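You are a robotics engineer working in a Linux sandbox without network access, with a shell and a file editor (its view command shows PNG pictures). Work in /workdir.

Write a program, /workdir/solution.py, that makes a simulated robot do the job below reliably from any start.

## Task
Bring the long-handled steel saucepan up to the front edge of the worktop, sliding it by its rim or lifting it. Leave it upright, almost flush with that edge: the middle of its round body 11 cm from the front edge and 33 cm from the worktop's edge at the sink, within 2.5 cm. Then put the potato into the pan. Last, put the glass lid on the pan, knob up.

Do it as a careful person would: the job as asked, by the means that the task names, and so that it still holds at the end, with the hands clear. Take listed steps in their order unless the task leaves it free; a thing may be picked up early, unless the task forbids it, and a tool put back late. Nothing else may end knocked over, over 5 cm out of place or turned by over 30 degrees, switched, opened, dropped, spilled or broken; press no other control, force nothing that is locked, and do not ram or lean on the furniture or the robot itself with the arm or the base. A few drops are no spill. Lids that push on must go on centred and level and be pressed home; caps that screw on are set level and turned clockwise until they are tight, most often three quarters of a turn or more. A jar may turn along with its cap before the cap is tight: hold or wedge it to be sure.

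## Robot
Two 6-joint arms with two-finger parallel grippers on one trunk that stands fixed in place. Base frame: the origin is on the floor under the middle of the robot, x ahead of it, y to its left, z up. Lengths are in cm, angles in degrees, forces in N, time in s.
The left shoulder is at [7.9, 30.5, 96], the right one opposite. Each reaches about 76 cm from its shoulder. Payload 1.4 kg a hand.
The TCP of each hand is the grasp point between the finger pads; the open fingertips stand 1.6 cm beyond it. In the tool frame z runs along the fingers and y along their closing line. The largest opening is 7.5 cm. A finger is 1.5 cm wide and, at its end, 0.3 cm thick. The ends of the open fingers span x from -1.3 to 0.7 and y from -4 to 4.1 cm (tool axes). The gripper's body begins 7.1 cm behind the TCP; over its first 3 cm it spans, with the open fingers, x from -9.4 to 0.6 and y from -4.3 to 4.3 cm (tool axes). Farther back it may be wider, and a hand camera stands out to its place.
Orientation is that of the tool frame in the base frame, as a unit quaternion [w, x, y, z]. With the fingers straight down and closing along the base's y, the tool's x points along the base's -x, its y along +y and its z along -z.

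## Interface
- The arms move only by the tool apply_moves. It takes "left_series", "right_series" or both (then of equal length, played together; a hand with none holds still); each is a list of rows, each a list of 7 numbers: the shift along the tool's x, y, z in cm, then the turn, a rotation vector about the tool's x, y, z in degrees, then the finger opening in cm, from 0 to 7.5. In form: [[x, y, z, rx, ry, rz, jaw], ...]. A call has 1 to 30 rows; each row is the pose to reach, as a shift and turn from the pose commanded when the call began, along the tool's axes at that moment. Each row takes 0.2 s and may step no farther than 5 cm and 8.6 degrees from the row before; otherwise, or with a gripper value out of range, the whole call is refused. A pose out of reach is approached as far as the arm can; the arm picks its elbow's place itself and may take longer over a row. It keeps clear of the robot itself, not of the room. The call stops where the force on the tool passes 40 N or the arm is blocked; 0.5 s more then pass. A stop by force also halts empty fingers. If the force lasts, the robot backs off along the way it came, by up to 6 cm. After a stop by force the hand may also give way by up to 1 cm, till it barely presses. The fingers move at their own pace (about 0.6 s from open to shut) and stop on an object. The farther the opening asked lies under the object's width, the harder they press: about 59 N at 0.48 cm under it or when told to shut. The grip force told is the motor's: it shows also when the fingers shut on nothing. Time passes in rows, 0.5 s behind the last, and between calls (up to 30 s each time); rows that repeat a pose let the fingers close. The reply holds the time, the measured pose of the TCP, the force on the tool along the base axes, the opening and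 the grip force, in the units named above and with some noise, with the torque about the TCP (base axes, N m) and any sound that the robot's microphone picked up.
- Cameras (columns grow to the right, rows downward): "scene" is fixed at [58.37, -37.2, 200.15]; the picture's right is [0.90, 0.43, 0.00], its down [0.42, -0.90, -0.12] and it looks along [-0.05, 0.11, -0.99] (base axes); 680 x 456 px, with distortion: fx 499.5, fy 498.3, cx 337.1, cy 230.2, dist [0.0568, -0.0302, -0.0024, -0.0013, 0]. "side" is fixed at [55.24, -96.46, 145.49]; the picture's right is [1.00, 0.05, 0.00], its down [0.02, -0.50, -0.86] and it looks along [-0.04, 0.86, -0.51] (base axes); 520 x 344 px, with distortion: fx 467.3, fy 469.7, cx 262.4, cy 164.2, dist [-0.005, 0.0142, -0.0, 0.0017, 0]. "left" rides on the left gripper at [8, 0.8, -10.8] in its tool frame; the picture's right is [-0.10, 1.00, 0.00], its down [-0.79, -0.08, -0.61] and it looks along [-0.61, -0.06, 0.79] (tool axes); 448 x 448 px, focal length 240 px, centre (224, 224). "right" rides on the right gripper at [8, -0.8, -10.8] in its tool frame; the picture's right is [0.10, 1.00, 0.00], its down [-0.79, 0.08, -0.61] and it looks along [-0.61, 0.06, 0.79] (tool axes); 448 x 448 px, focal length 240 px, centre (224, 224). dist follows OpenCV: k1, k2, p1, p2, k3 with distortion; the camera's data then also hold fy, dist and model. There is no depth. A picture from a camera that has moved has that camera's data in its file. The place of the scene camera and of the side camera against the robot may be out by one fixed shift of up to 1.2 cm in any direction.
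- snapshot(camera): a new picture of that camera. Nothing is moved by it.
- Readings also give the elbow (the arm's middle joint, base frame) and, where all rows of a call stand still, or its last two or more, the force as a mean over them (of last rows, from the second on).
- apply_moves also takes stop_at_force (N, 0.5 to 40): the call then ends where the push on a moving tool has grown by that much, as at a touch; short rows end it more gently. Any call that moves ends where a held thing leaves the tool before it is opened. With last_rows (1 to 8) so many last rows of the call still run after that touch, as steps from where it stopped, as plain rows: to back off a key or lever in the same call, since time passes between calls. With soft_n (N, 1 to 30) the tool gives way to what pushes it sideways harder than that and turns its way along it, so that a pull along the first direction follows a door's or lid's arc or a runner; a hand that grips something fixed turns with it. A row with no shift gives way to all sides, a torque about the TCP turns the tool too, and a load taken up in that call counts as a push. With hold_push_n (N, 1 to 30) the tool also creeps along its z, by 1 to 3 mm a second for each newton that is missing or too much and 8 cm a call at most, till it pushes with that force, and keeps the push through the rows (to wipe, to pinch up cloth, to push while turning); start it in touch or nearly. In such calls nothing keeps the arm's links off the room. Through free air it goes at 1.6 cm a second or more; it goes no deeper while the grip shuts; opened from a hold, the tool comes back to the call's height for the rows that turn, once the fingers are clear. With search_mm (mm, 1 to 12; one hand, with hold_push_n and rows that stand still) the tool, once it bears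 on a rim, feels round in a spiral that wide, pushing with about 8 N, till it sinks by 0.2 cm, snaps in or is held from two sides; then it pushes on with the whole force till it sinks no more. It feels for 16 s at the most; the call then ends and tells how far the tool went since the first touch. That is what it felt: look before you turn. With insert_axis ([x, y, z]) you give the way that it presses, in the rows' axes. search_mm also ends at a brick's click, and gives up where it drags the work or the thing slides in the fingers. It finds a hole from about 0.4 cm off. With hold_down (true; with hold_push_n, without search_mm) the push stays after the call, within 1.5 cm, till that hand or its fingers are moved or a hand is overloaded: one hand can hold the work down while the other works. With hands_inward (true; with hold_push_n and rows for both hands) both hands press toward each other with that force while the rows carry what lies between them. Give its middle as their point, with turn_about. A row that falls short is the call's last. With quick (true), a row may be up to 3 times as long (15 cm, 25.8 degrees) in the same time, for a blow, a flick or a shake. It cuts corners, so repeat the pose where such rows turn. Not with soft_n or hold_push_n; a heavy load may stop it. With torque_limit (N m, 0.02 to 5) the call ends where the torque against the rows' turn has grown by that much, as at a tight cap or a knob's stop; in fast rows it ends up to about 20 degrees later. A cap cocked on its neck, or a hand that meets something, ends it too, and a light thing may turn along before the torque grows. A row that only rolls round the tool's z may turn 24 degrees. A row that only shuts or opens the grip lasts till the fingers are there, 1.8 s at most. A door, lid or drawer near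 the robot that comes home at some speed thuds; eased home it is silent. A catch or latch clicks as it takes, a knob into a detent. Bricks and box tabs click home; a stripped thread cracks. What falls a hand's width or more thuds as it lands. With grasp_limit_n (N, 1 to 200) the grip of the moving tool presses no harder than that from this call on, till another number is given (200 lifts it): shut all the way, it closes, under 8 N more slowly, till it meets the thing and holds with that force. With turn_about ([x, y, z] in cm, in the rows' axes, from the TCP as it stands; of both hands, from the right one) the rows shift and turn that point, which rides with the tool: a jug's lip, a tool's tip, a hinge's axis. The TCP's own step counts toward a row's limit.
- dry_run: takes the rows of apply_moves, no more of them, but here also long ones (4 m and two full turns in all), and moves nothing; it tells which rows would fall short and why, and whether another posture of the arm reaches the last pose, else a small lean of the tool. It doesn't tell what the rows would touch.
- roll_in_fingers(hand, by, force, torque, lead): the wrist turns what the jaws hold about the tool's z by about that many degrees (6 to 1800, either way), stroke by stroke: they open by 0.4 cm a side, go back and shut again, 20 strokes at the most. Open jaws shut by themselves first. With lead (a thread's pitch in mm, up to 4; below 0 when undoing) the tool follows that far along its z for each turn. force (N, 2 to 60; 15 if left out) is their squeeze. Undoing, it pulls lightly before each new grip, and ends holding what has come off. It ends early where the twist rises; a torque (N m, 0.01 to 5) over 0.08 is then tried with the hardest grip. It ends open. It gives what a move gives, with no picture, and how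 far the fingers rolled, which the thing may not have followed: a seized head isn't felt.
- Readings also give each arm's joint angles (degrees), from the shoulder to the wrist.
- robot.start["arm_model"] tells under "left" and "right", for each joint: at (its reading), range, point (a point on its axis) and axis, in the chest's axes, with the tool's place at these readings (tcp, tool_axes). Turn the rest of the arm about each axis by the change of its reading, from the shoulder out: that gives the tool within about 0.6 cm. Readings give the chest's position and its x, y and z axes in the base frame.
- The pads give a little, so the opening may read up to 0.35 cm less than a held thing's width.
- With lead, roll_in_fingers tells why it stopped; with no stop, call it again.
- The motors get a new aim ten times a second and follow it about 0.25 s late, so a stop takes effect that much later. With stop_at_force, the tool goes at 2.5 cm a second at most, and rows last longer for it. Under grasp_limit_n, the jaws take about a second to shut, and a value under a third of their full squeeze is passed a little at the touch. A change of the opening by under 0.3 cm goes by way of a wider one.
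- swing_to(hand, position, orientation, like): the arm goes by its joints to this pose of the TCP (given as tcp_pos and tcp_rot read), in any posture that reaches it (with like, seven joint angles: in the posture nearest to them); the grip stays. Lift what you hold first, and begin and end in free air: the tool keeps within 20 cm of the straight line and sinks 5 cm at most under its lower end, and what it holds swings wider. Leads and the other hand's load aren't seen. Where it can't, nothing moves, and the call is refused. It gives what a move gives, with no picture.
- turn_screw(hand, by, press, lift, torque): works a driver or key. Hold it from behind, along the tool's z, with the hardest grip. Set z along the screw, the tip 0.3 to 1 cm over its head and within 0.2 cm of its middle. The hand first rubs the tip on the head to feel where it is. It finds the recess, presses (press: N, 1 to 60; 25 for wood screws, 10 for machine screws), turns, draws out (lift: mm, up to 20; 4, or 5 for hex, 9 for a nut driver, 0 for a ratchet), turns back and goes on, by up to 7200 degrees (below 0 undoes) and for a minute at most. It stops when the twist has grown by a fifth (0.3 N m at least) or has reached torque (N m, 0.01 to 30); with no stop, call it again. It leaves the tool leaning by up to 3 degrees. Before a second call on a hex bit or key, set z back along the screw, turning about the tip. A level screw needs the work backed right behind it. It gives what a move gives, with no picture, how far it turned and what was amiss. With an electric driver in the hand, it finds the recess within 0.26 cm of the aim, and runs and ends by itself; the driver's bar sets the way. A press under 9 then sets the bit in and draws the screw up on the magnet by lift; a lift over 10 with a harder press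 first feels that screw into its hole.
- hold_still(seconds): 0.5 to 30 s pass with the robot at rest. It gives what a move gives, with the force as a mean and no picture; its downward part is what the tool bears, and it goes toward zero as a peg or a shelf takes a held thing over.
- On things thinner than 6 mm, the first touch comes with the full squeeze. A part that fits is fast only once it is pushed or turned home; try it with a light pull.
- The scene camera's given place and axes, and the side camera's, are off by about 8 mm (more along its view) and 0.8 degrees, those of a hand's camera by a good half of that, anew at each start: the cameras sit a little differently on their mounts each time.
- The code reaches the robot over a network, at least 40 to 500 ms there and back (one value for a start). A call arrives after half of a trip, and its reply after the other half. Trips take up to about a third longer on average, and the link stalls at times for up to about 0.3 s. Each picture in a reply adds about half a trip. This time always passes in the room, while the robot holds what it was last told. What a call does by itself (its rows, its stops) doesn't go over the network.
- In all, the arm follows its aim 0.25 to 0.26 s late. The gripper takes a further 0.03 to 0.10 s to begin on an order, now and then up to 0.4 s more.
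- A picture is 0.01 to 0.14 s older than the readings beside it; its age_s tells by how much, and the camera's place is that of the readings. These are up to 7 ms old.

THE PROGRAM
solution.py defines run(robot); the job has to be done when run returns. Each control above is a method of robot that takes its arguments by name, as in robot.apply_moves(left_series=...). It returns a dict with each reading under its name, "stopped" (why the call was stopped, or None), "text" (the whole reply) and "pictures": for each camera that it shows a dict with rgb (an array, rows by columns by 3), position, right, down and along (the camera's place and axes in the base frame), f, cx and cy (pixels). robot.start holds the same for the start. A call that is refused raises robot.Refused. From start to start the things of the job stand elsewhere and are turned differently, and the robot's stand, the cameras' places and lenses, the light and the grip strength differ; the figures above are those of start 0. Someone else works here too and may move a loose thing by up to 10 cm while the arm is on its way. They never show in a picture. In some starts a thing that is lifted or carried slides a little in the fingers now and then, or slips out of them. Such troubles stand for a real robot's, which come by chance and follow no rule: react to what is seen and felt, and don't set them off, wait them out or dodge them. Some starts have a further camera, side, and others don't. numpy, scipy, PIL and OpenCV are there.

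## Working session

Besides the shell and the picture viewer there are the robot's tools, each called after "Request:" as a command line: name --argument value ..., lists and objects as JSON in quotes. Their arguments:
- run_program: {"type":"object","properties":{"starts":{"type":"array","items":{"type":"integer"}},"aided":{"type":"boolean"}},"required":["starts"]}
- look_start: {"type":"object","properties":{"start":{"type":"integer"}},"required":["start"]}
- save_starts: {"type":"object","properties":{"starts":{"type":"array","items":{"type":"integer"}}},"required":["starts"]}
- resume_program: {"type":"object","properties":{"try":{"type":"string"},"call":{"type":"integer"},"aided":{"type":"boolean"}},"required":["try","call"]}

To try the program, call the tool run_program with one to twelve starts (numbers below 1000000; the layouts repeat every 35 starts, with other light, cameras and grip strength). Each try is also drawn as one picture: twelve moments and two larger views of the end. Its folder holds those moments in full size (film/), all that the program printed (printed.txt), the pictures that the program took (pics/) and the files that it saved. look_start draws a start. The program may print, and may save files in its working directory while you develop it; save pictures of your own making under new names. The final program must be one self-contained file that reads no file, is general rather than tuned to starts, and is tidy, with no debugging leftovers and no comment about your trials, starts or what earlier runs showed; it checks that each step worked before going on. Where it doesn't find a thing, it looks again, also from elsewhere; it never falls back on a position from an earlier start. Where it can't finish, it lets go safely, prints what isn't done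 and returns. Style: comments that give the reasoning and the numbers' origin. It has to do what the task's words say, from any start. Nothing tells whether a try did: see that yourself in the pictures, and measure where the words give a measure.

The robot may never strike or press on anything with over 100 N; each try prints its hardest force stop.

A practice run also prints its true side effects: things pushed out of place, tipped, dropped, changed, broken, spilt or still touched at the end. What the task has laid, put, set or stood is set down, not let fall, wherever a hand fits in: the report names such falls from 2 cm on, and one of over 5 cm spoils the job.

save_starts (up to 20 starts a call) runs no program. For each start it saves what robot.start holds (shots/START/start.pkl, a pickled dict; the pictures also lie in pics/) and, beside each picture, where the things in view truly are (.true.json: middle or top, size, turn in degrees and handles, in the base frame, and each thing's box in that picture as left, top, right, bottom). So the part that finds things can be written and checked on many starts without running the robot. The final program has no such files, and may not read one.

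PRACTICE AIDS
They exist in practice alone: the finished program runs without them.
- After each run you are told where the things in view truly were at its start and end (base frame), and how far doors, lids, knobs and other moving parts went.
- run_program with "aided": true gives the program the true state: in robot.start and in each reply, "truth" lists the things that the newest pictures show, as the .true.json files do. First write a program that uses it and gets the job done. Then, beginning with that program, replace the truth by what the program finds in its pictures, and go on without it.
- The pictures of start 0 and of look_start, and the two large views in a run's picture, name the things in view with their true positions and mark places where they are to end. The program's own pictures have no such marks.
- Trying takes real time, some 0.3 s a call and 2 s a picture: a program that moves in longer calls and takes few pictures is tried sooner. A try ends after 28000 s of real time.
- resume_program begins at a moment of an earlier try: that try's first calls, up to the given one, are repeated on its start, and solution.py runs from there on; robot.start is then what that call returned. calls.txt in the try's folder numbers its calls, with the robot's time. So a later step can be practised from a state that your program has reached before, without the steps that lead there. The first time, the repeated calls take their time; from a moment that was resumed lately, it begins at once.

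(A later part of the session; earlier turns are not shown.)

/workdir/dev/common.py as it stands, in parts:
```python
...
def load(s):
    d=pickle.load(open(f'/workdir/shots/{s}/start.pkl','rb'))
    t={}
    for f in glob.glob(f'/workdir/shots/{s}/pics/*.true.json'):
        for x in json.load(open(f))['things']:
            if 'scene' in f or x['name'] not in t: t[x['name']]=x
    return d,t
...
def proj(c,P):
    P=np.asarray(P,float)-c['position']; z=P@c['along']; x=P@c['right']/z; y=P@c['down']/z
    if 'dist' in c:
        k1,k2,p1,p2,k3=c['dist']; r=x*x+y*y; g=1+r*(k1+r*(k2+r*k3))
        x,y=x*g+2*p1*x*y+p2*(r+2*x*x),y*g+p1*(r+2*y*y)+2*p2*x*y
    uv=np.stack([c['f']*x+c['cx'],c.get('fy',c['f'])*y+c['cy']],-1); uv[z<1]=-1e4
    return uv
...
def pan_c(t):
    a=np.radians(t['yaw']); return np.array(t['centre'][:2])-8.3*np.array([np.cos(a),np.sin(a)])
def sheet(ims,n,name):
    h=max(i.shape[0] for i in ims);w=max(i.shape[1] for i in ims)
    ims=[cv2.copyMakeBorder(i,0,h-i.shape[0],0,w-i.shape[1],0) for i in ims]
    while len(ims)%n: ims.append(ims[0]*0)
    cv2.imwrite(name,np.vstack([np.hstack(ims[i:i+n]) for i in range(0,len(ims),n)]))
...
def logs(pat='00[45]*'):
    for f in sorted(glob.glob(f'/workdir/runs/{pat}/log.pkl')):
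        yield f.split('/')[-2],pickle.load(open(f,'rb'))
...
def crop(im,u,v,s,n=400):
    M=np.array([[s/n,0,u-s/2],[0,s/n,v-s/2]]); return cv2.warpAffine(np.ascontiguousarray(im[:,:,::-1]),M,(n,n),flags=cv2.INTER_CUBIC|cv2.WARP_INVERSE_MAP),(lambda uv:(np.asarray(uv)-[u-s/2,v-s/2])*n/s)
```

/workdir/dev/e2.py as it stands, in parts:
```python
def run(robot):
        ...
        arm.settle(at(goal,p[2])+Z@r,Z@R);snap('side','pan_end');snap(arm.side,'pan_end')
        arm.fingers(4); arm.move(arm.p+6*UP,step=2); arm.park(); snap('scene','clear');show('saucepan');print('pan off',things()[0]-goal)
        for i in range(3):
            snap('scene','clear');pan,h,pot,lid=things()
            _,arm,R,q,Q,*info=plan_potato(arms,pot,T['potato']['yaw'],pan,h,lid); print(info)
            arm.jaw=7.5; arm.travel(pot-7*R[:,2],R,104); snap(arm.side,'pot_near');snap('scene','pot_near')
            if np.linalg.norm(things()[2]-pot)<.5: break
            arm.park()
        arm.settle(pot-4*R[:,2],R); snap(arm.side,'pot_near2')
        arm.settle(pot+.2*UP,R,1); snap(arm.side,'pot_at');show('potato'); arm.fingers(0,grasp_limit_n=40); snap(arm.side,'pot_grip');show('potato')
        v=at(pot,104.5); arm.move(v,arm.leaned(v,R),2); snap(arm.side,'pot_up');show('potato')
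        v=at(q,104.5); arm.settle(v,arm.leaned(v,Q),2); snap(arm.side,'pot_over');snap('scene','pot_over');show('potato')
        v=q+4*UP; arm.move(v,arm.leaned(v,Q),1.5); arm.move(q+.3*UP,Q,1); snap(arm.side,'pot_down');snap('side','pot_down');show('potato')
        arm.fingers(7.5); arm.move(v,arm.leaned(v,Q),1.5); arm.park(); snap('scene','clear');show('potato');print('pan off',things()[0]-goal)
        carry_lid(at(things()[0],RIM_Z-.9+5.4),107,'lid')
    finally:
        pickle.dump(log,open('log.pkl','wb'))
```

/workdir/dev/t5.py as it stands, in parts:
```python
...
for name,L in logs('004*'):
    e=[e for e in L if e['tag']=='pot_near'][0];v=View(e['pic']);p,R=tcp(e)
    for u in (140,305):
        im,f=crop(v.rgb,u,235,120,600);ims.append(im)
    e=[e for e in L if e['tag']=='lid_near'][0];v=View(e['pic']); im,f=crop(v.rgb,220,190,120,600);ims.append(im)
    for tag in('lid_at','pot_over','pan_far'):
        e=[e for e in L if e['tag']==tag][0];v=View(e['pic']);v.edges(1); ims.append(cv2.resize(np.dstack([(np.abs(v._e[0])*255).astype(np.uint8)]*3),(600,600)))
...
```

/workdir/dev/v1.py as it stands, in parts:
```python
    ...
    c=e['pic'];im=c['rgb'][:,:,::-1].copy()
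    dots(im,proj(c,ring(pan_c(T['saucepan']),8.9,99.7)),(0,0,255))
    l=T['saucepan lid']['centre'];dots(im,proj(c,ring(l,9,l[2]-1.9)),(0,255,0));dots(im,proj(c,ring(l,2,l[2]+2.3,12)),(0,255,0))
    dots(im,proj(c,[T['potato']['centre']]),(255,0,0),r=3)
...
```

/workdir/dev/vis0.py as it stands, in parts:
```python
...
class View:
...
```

View /workdir/dev/o.png

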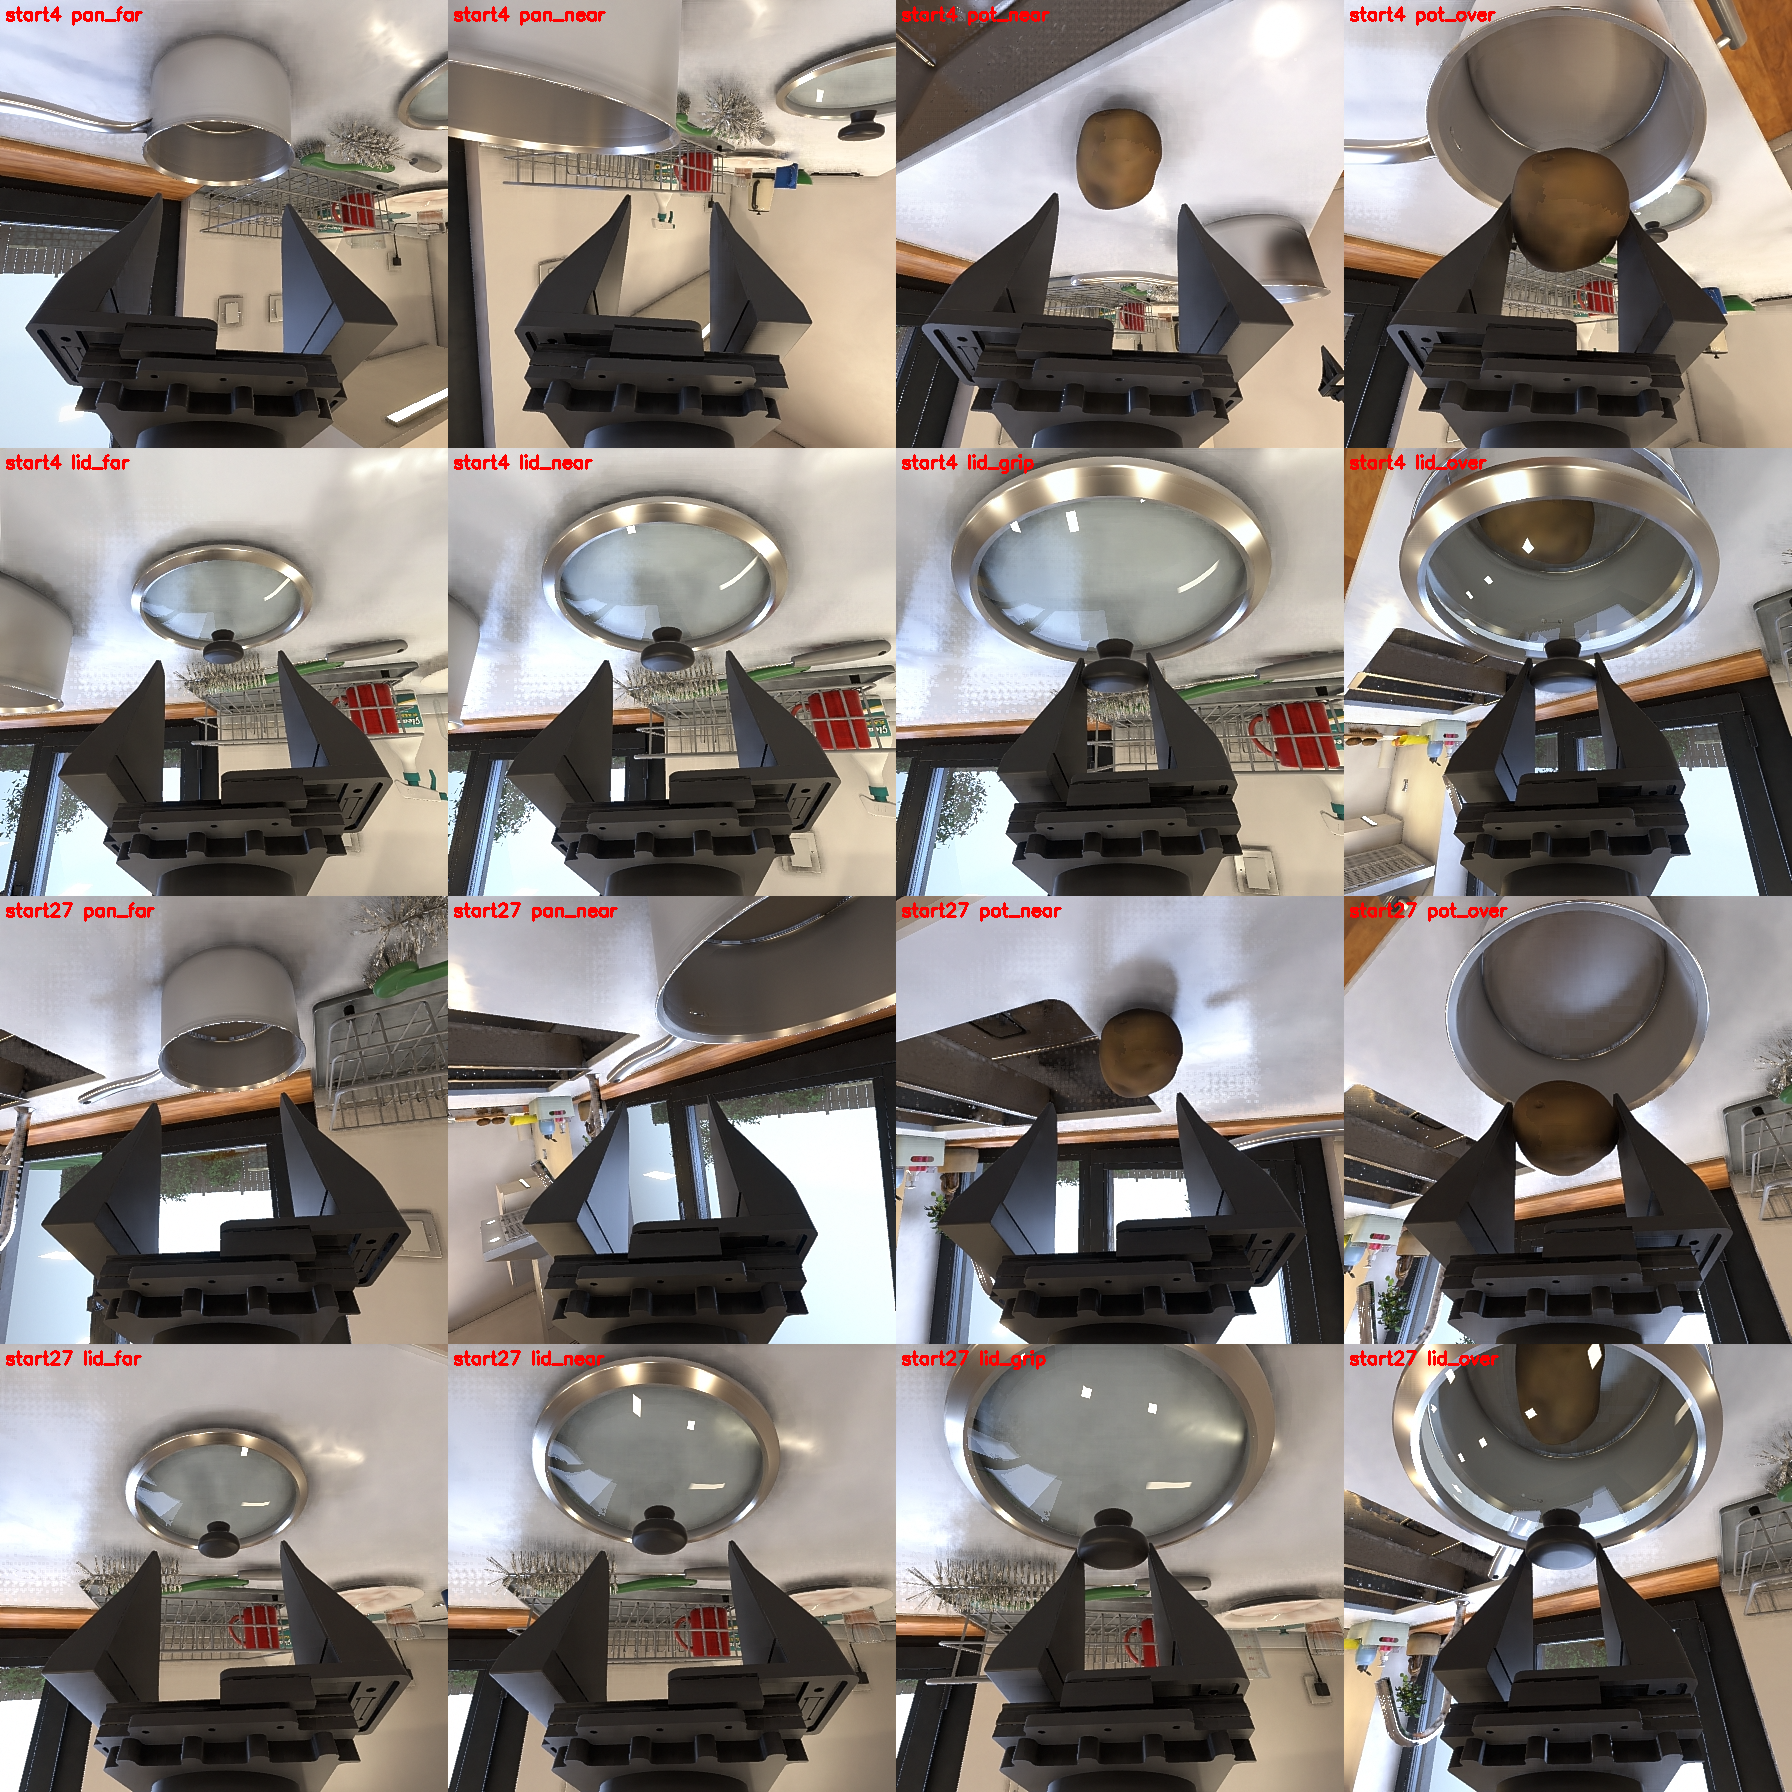

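```bash
cd /workdir/dev; cat > s3.py <<'E'
from common import *
import sys
ims=[]
for n,L in logs():
    es=[e for e in L if e['tag']=='clear' and e['cam']=='scene']
    for e in (es[-2],es[-1]):
        c=pan_c(e['T']['saucepan']); uv=proj(e['pic'],np.array([[*c,99.]]))[0]
        im,f=crop(e['pic']['rgb'],*uv,140,300); l=e['T']['saucepan lid']
        cv2.putText(im,f"{n[9:]} {np.array(l['centre'][:2])-c} t{l['tilt']}",(5,20),0,.6,(0,0,255),2); ims.append(im)
sheet(ims,6,'o.png')
E
python s3.py
```

```text
(no output)
```

View /workdir/dev/o.png

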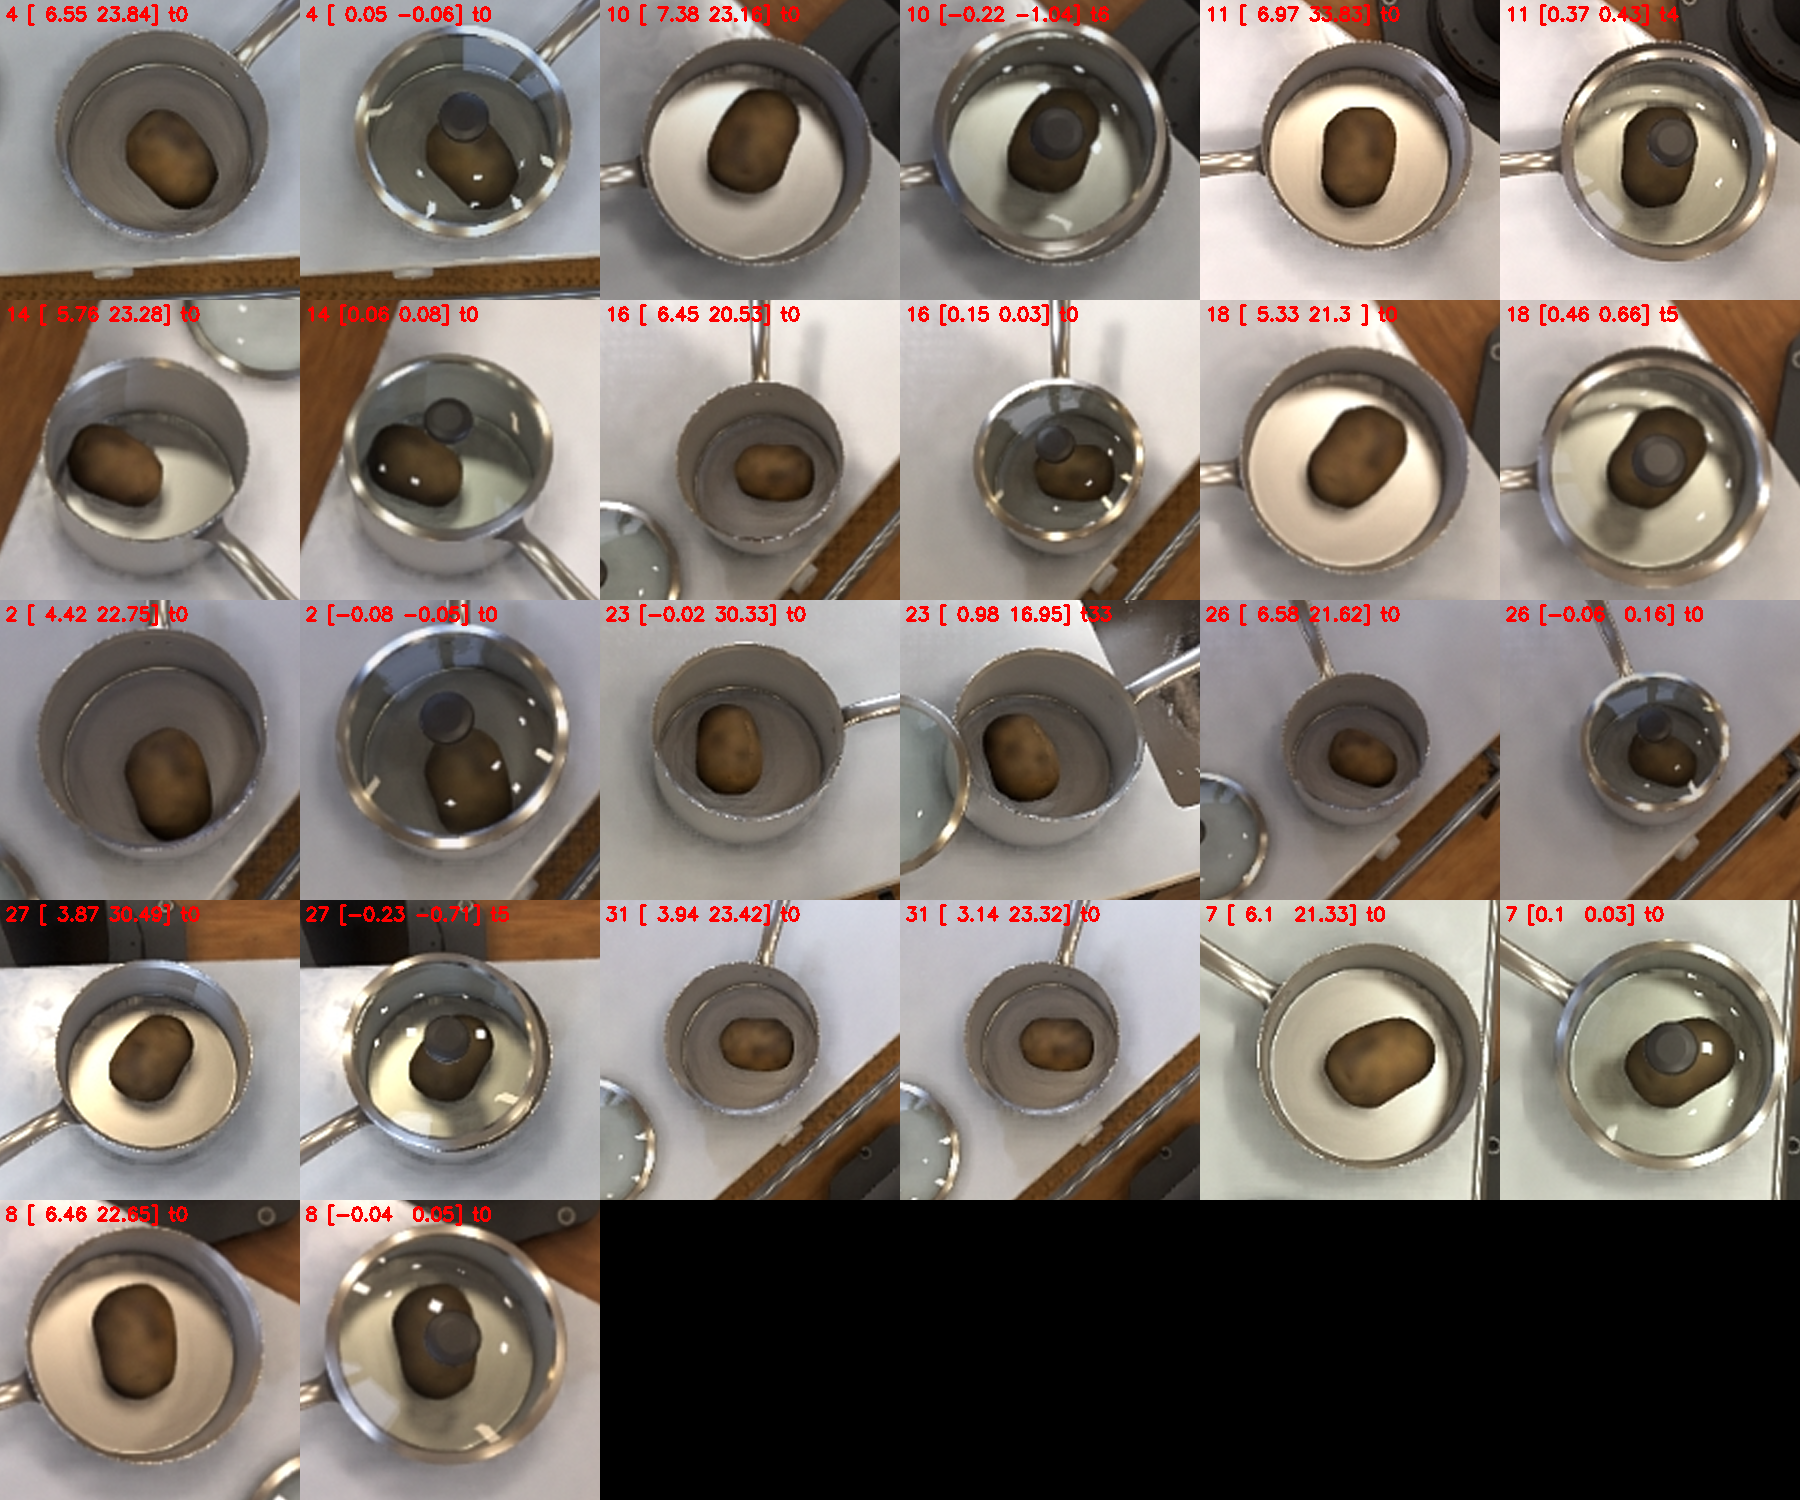

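```bash
cd /workdir/dev; cat > s4.py <<'E'
from common import *
import sys
ims=[]
def chroma(rgb):
    im=np.log(cv2.GaussianBlur(rgb.astype(np.float32),(0,0),1)+8)
    b=im.min(2); w=np.median(im[(b>np.percentile(b,70))&(im.max(2)<np.log(255))],axis=0); im=im-w
    y=(im[...,0]+im[...,1])/2-im[...,2]; r=im[...,0]-im[...,1]
    return y,r
def add(pic,c,size,n):
    uv=proj(pic,np.array([c]))[0]; y,r=chroma(pic['rgb'])
    ims.append(crop(pic['rgb'],*uv,size,150)[0]); cv2.putText(ims[-1],n,(5,14),0,.5,(0,0,255),1)
    ims.append(crop(cv2.applyColorMap(np.clip(y*255,0,255).astype(np.uint8),cv2.COLORMAP_JET)[:,:,::-1],*uv,size,150)[0])
for s in range(36):
    d,t=load(s); add(d['pictures']['scene'],t['potato']['centre'],90,str(s))
for n,L in logs():
    for tag in ('pot_near','pot_near2'):
        e=[e for e in L if e['tag']==tag and e['cam'] in('left','right')][-1]
        add(e['pic'],e['T']['potato']['centre'],220,n[9:])
    e=[e for e in L if e['tag']=='clear' and e['cam']=='scene'][-2]; add(e['pic'],e['T']['potato']['centre'],90,n[9:])
sheet(ims,12,'o.png')
E
python s4.py
```

```text
(no output)
```

View /workdir/dev/o.png

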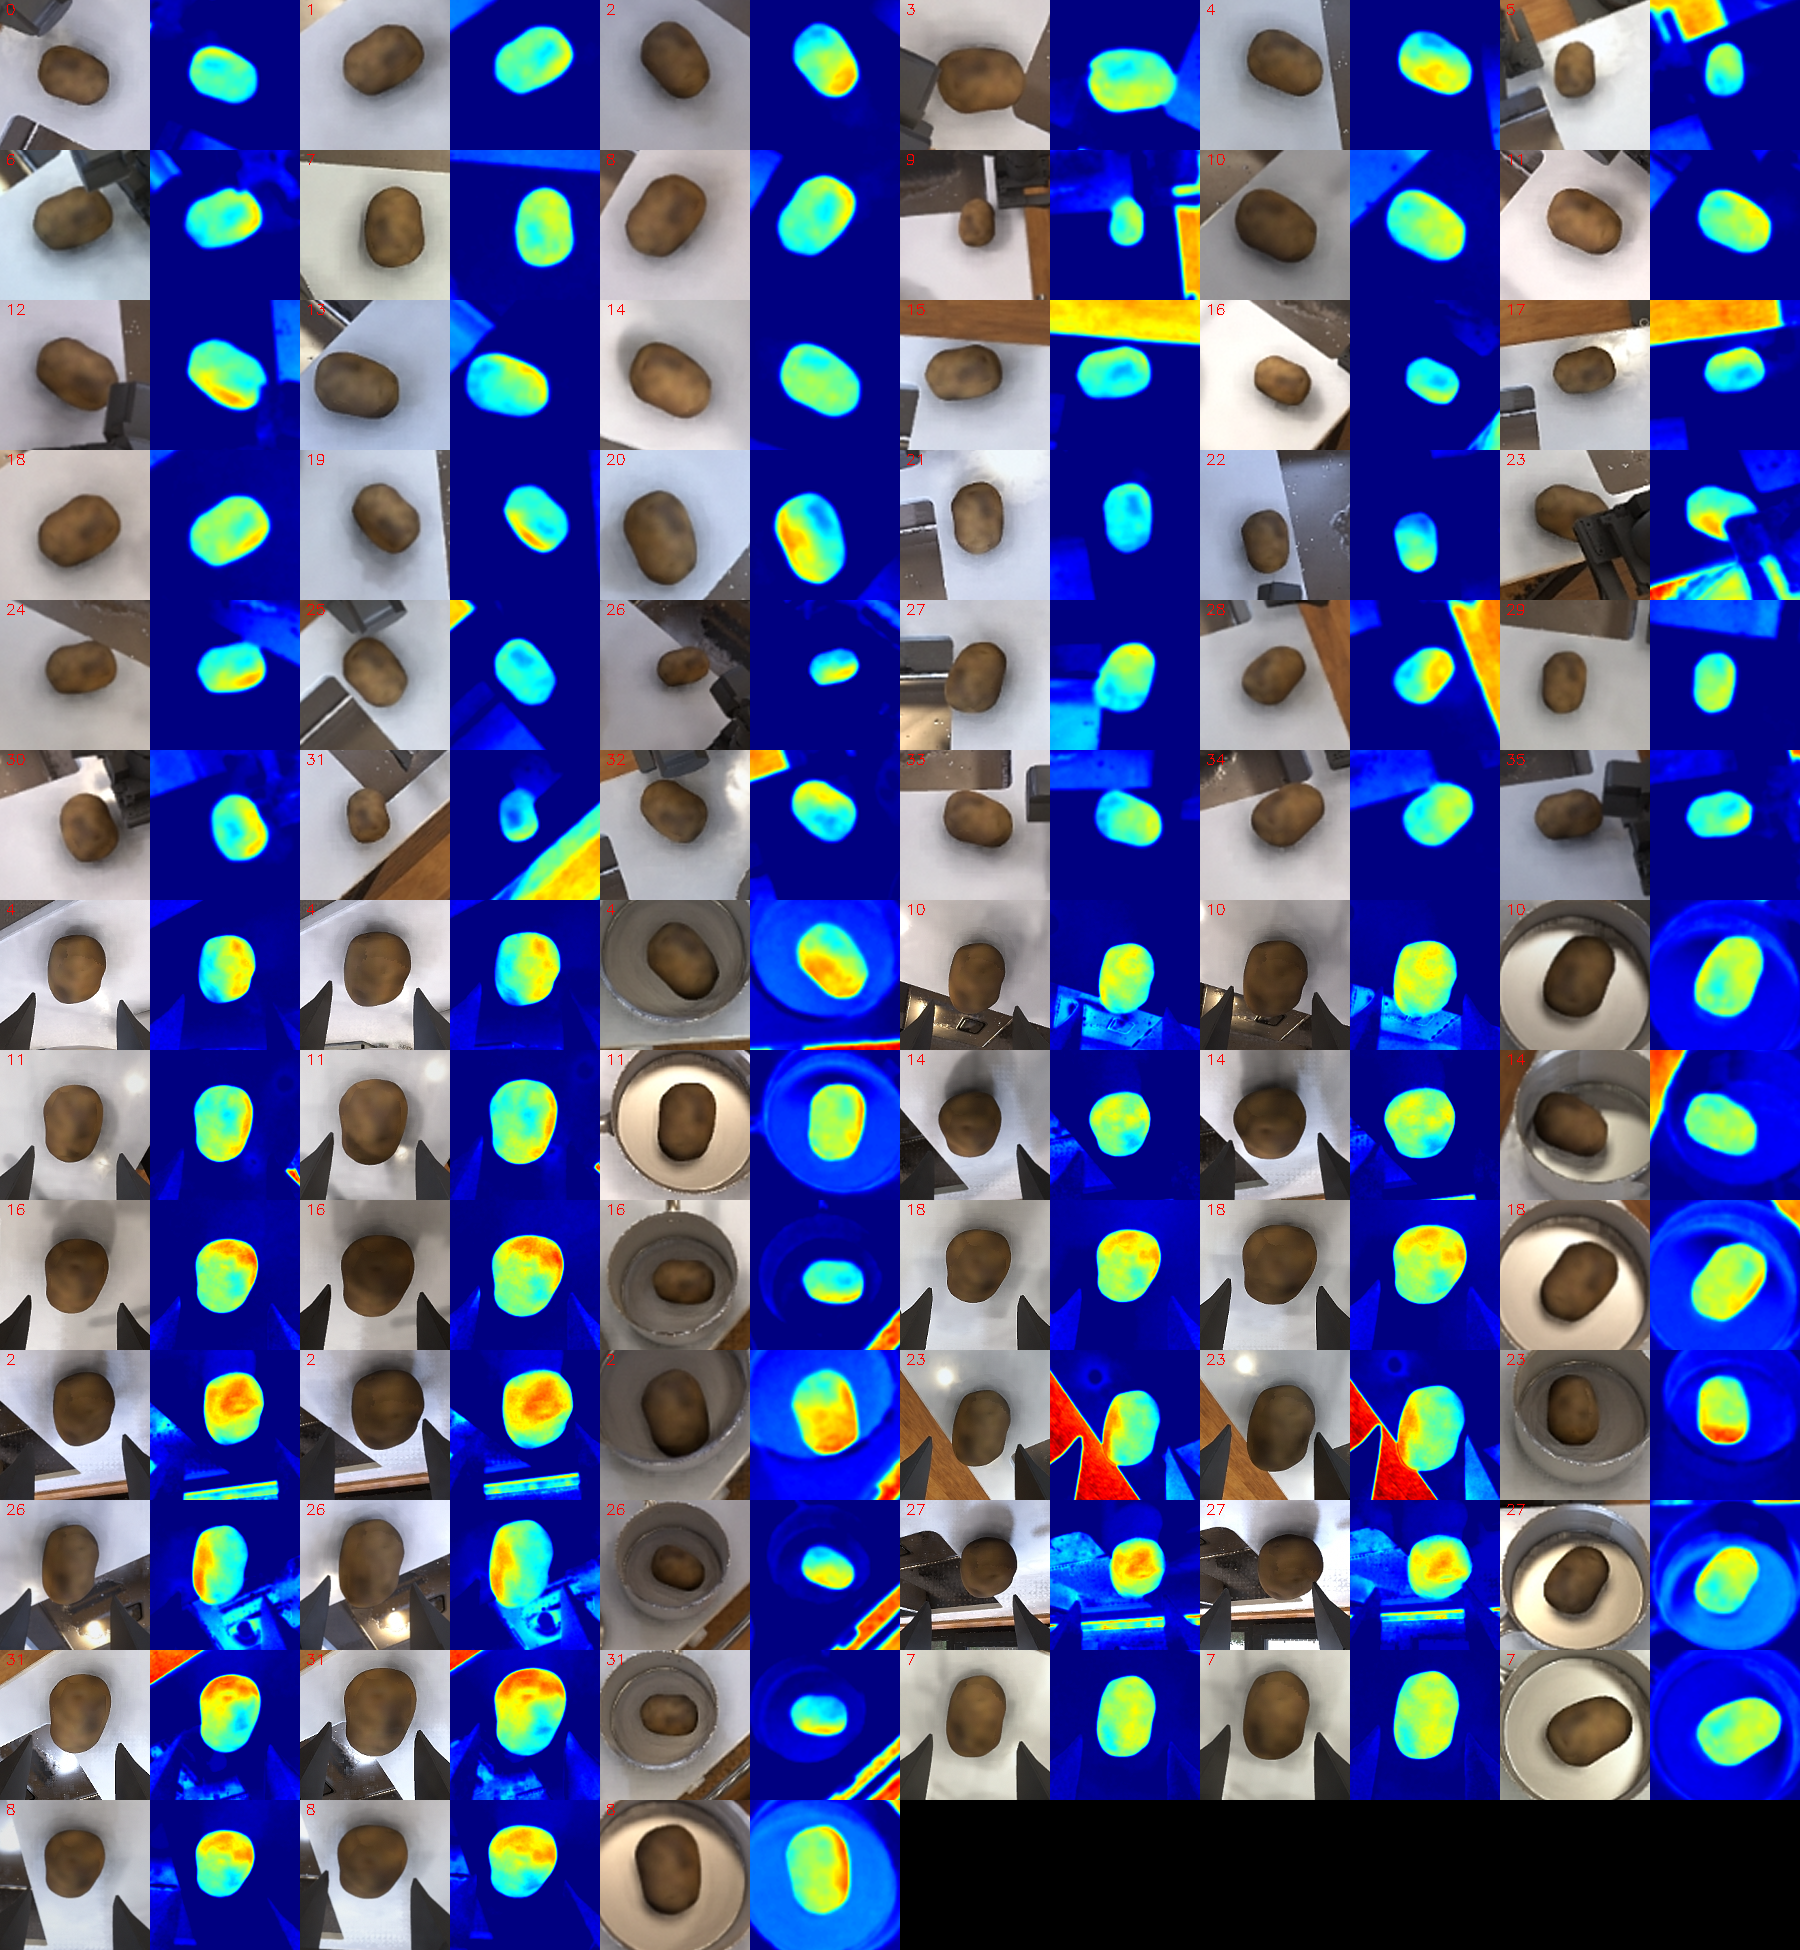

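```bash
cd /workdir/dev; cat > vis1.py <<'E'
from vis0 import *
MODE=['soft',.02]
def edges(s,blur):
    if not s._e:
        im=cv2.GaussianBlur(np.log(s.rgb.astype(np.float32)+25),(0,0),.6)
        g=(cv2.Scharr(im,-1,1,0)+1j*cv2.Scharr(im,-1,0,1))/32
        q=(g*g).mean(2)
        if MODE[0]=='thin':
            d=np.sqrt(q)*4000
            thin=cv2.Canny(d.real.astype(np.int16),d.imag.astype(np.int16),20,20,L2gradient=True)>0
            s._e[0]=thin*q/(np.abs(q)+MODE[1]**2)
        else:
            s._e[0]=q/(cv2.GaussianBlur(np.abs(q).astype(np.float32),(0,0),1.5)+MODE[1]**2/3)/4
    if blur not in s._e:
        e=s._e[0]; b=cv2.GaussianBlur(np.dstack([e.real,e.imag]).astype(np.float32),(0,0),blur)*np.hypot(blur,.7*(MODE[0]=='soft'))*2.5
        b=cv2.resize(b,None,fx=3,fy=3,interpolation=cv2.INTER_CUBIC); b=b[...,0]+1j*b[...,1]; b/=np.maximum(1,np.abs(b)/1.2); b[[0,-1]]=0;b[:,[0,-1]]=0
        s._e[blur]=b
    return s._e[blur]
View.edges=edges
E
cat > s5.py <<'E'
from common import *
from vis1 import *
ims=[]
for n,L in logs():
    if n[9:] not in('27','2'): continue
    for tag in ('pan_far','lid_near','pot_over'):
        e=[e for e in L if e['tag']==tag and e['cam'] in('left','right')][-1]
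        v=View(e['pic']); E=np.abs(v.edges(.5))[:700,220:1120]
        ims.append(cv2.resize(e['pic']['rgb'][:,:,::-1],None,fx=3,fy=3,interpolation=cv2.INTER_CUBIC)[:700,220:1120]) if n[9:]=='27' else 0
        ims.append(np.dstack([np.clip(E*210,0,255).astype(np.uint8)]*3)) if n[9:]=='27' else 0
sheet(ims,2,'o.png')
E
python s5.py
```

```text
(no output)
```

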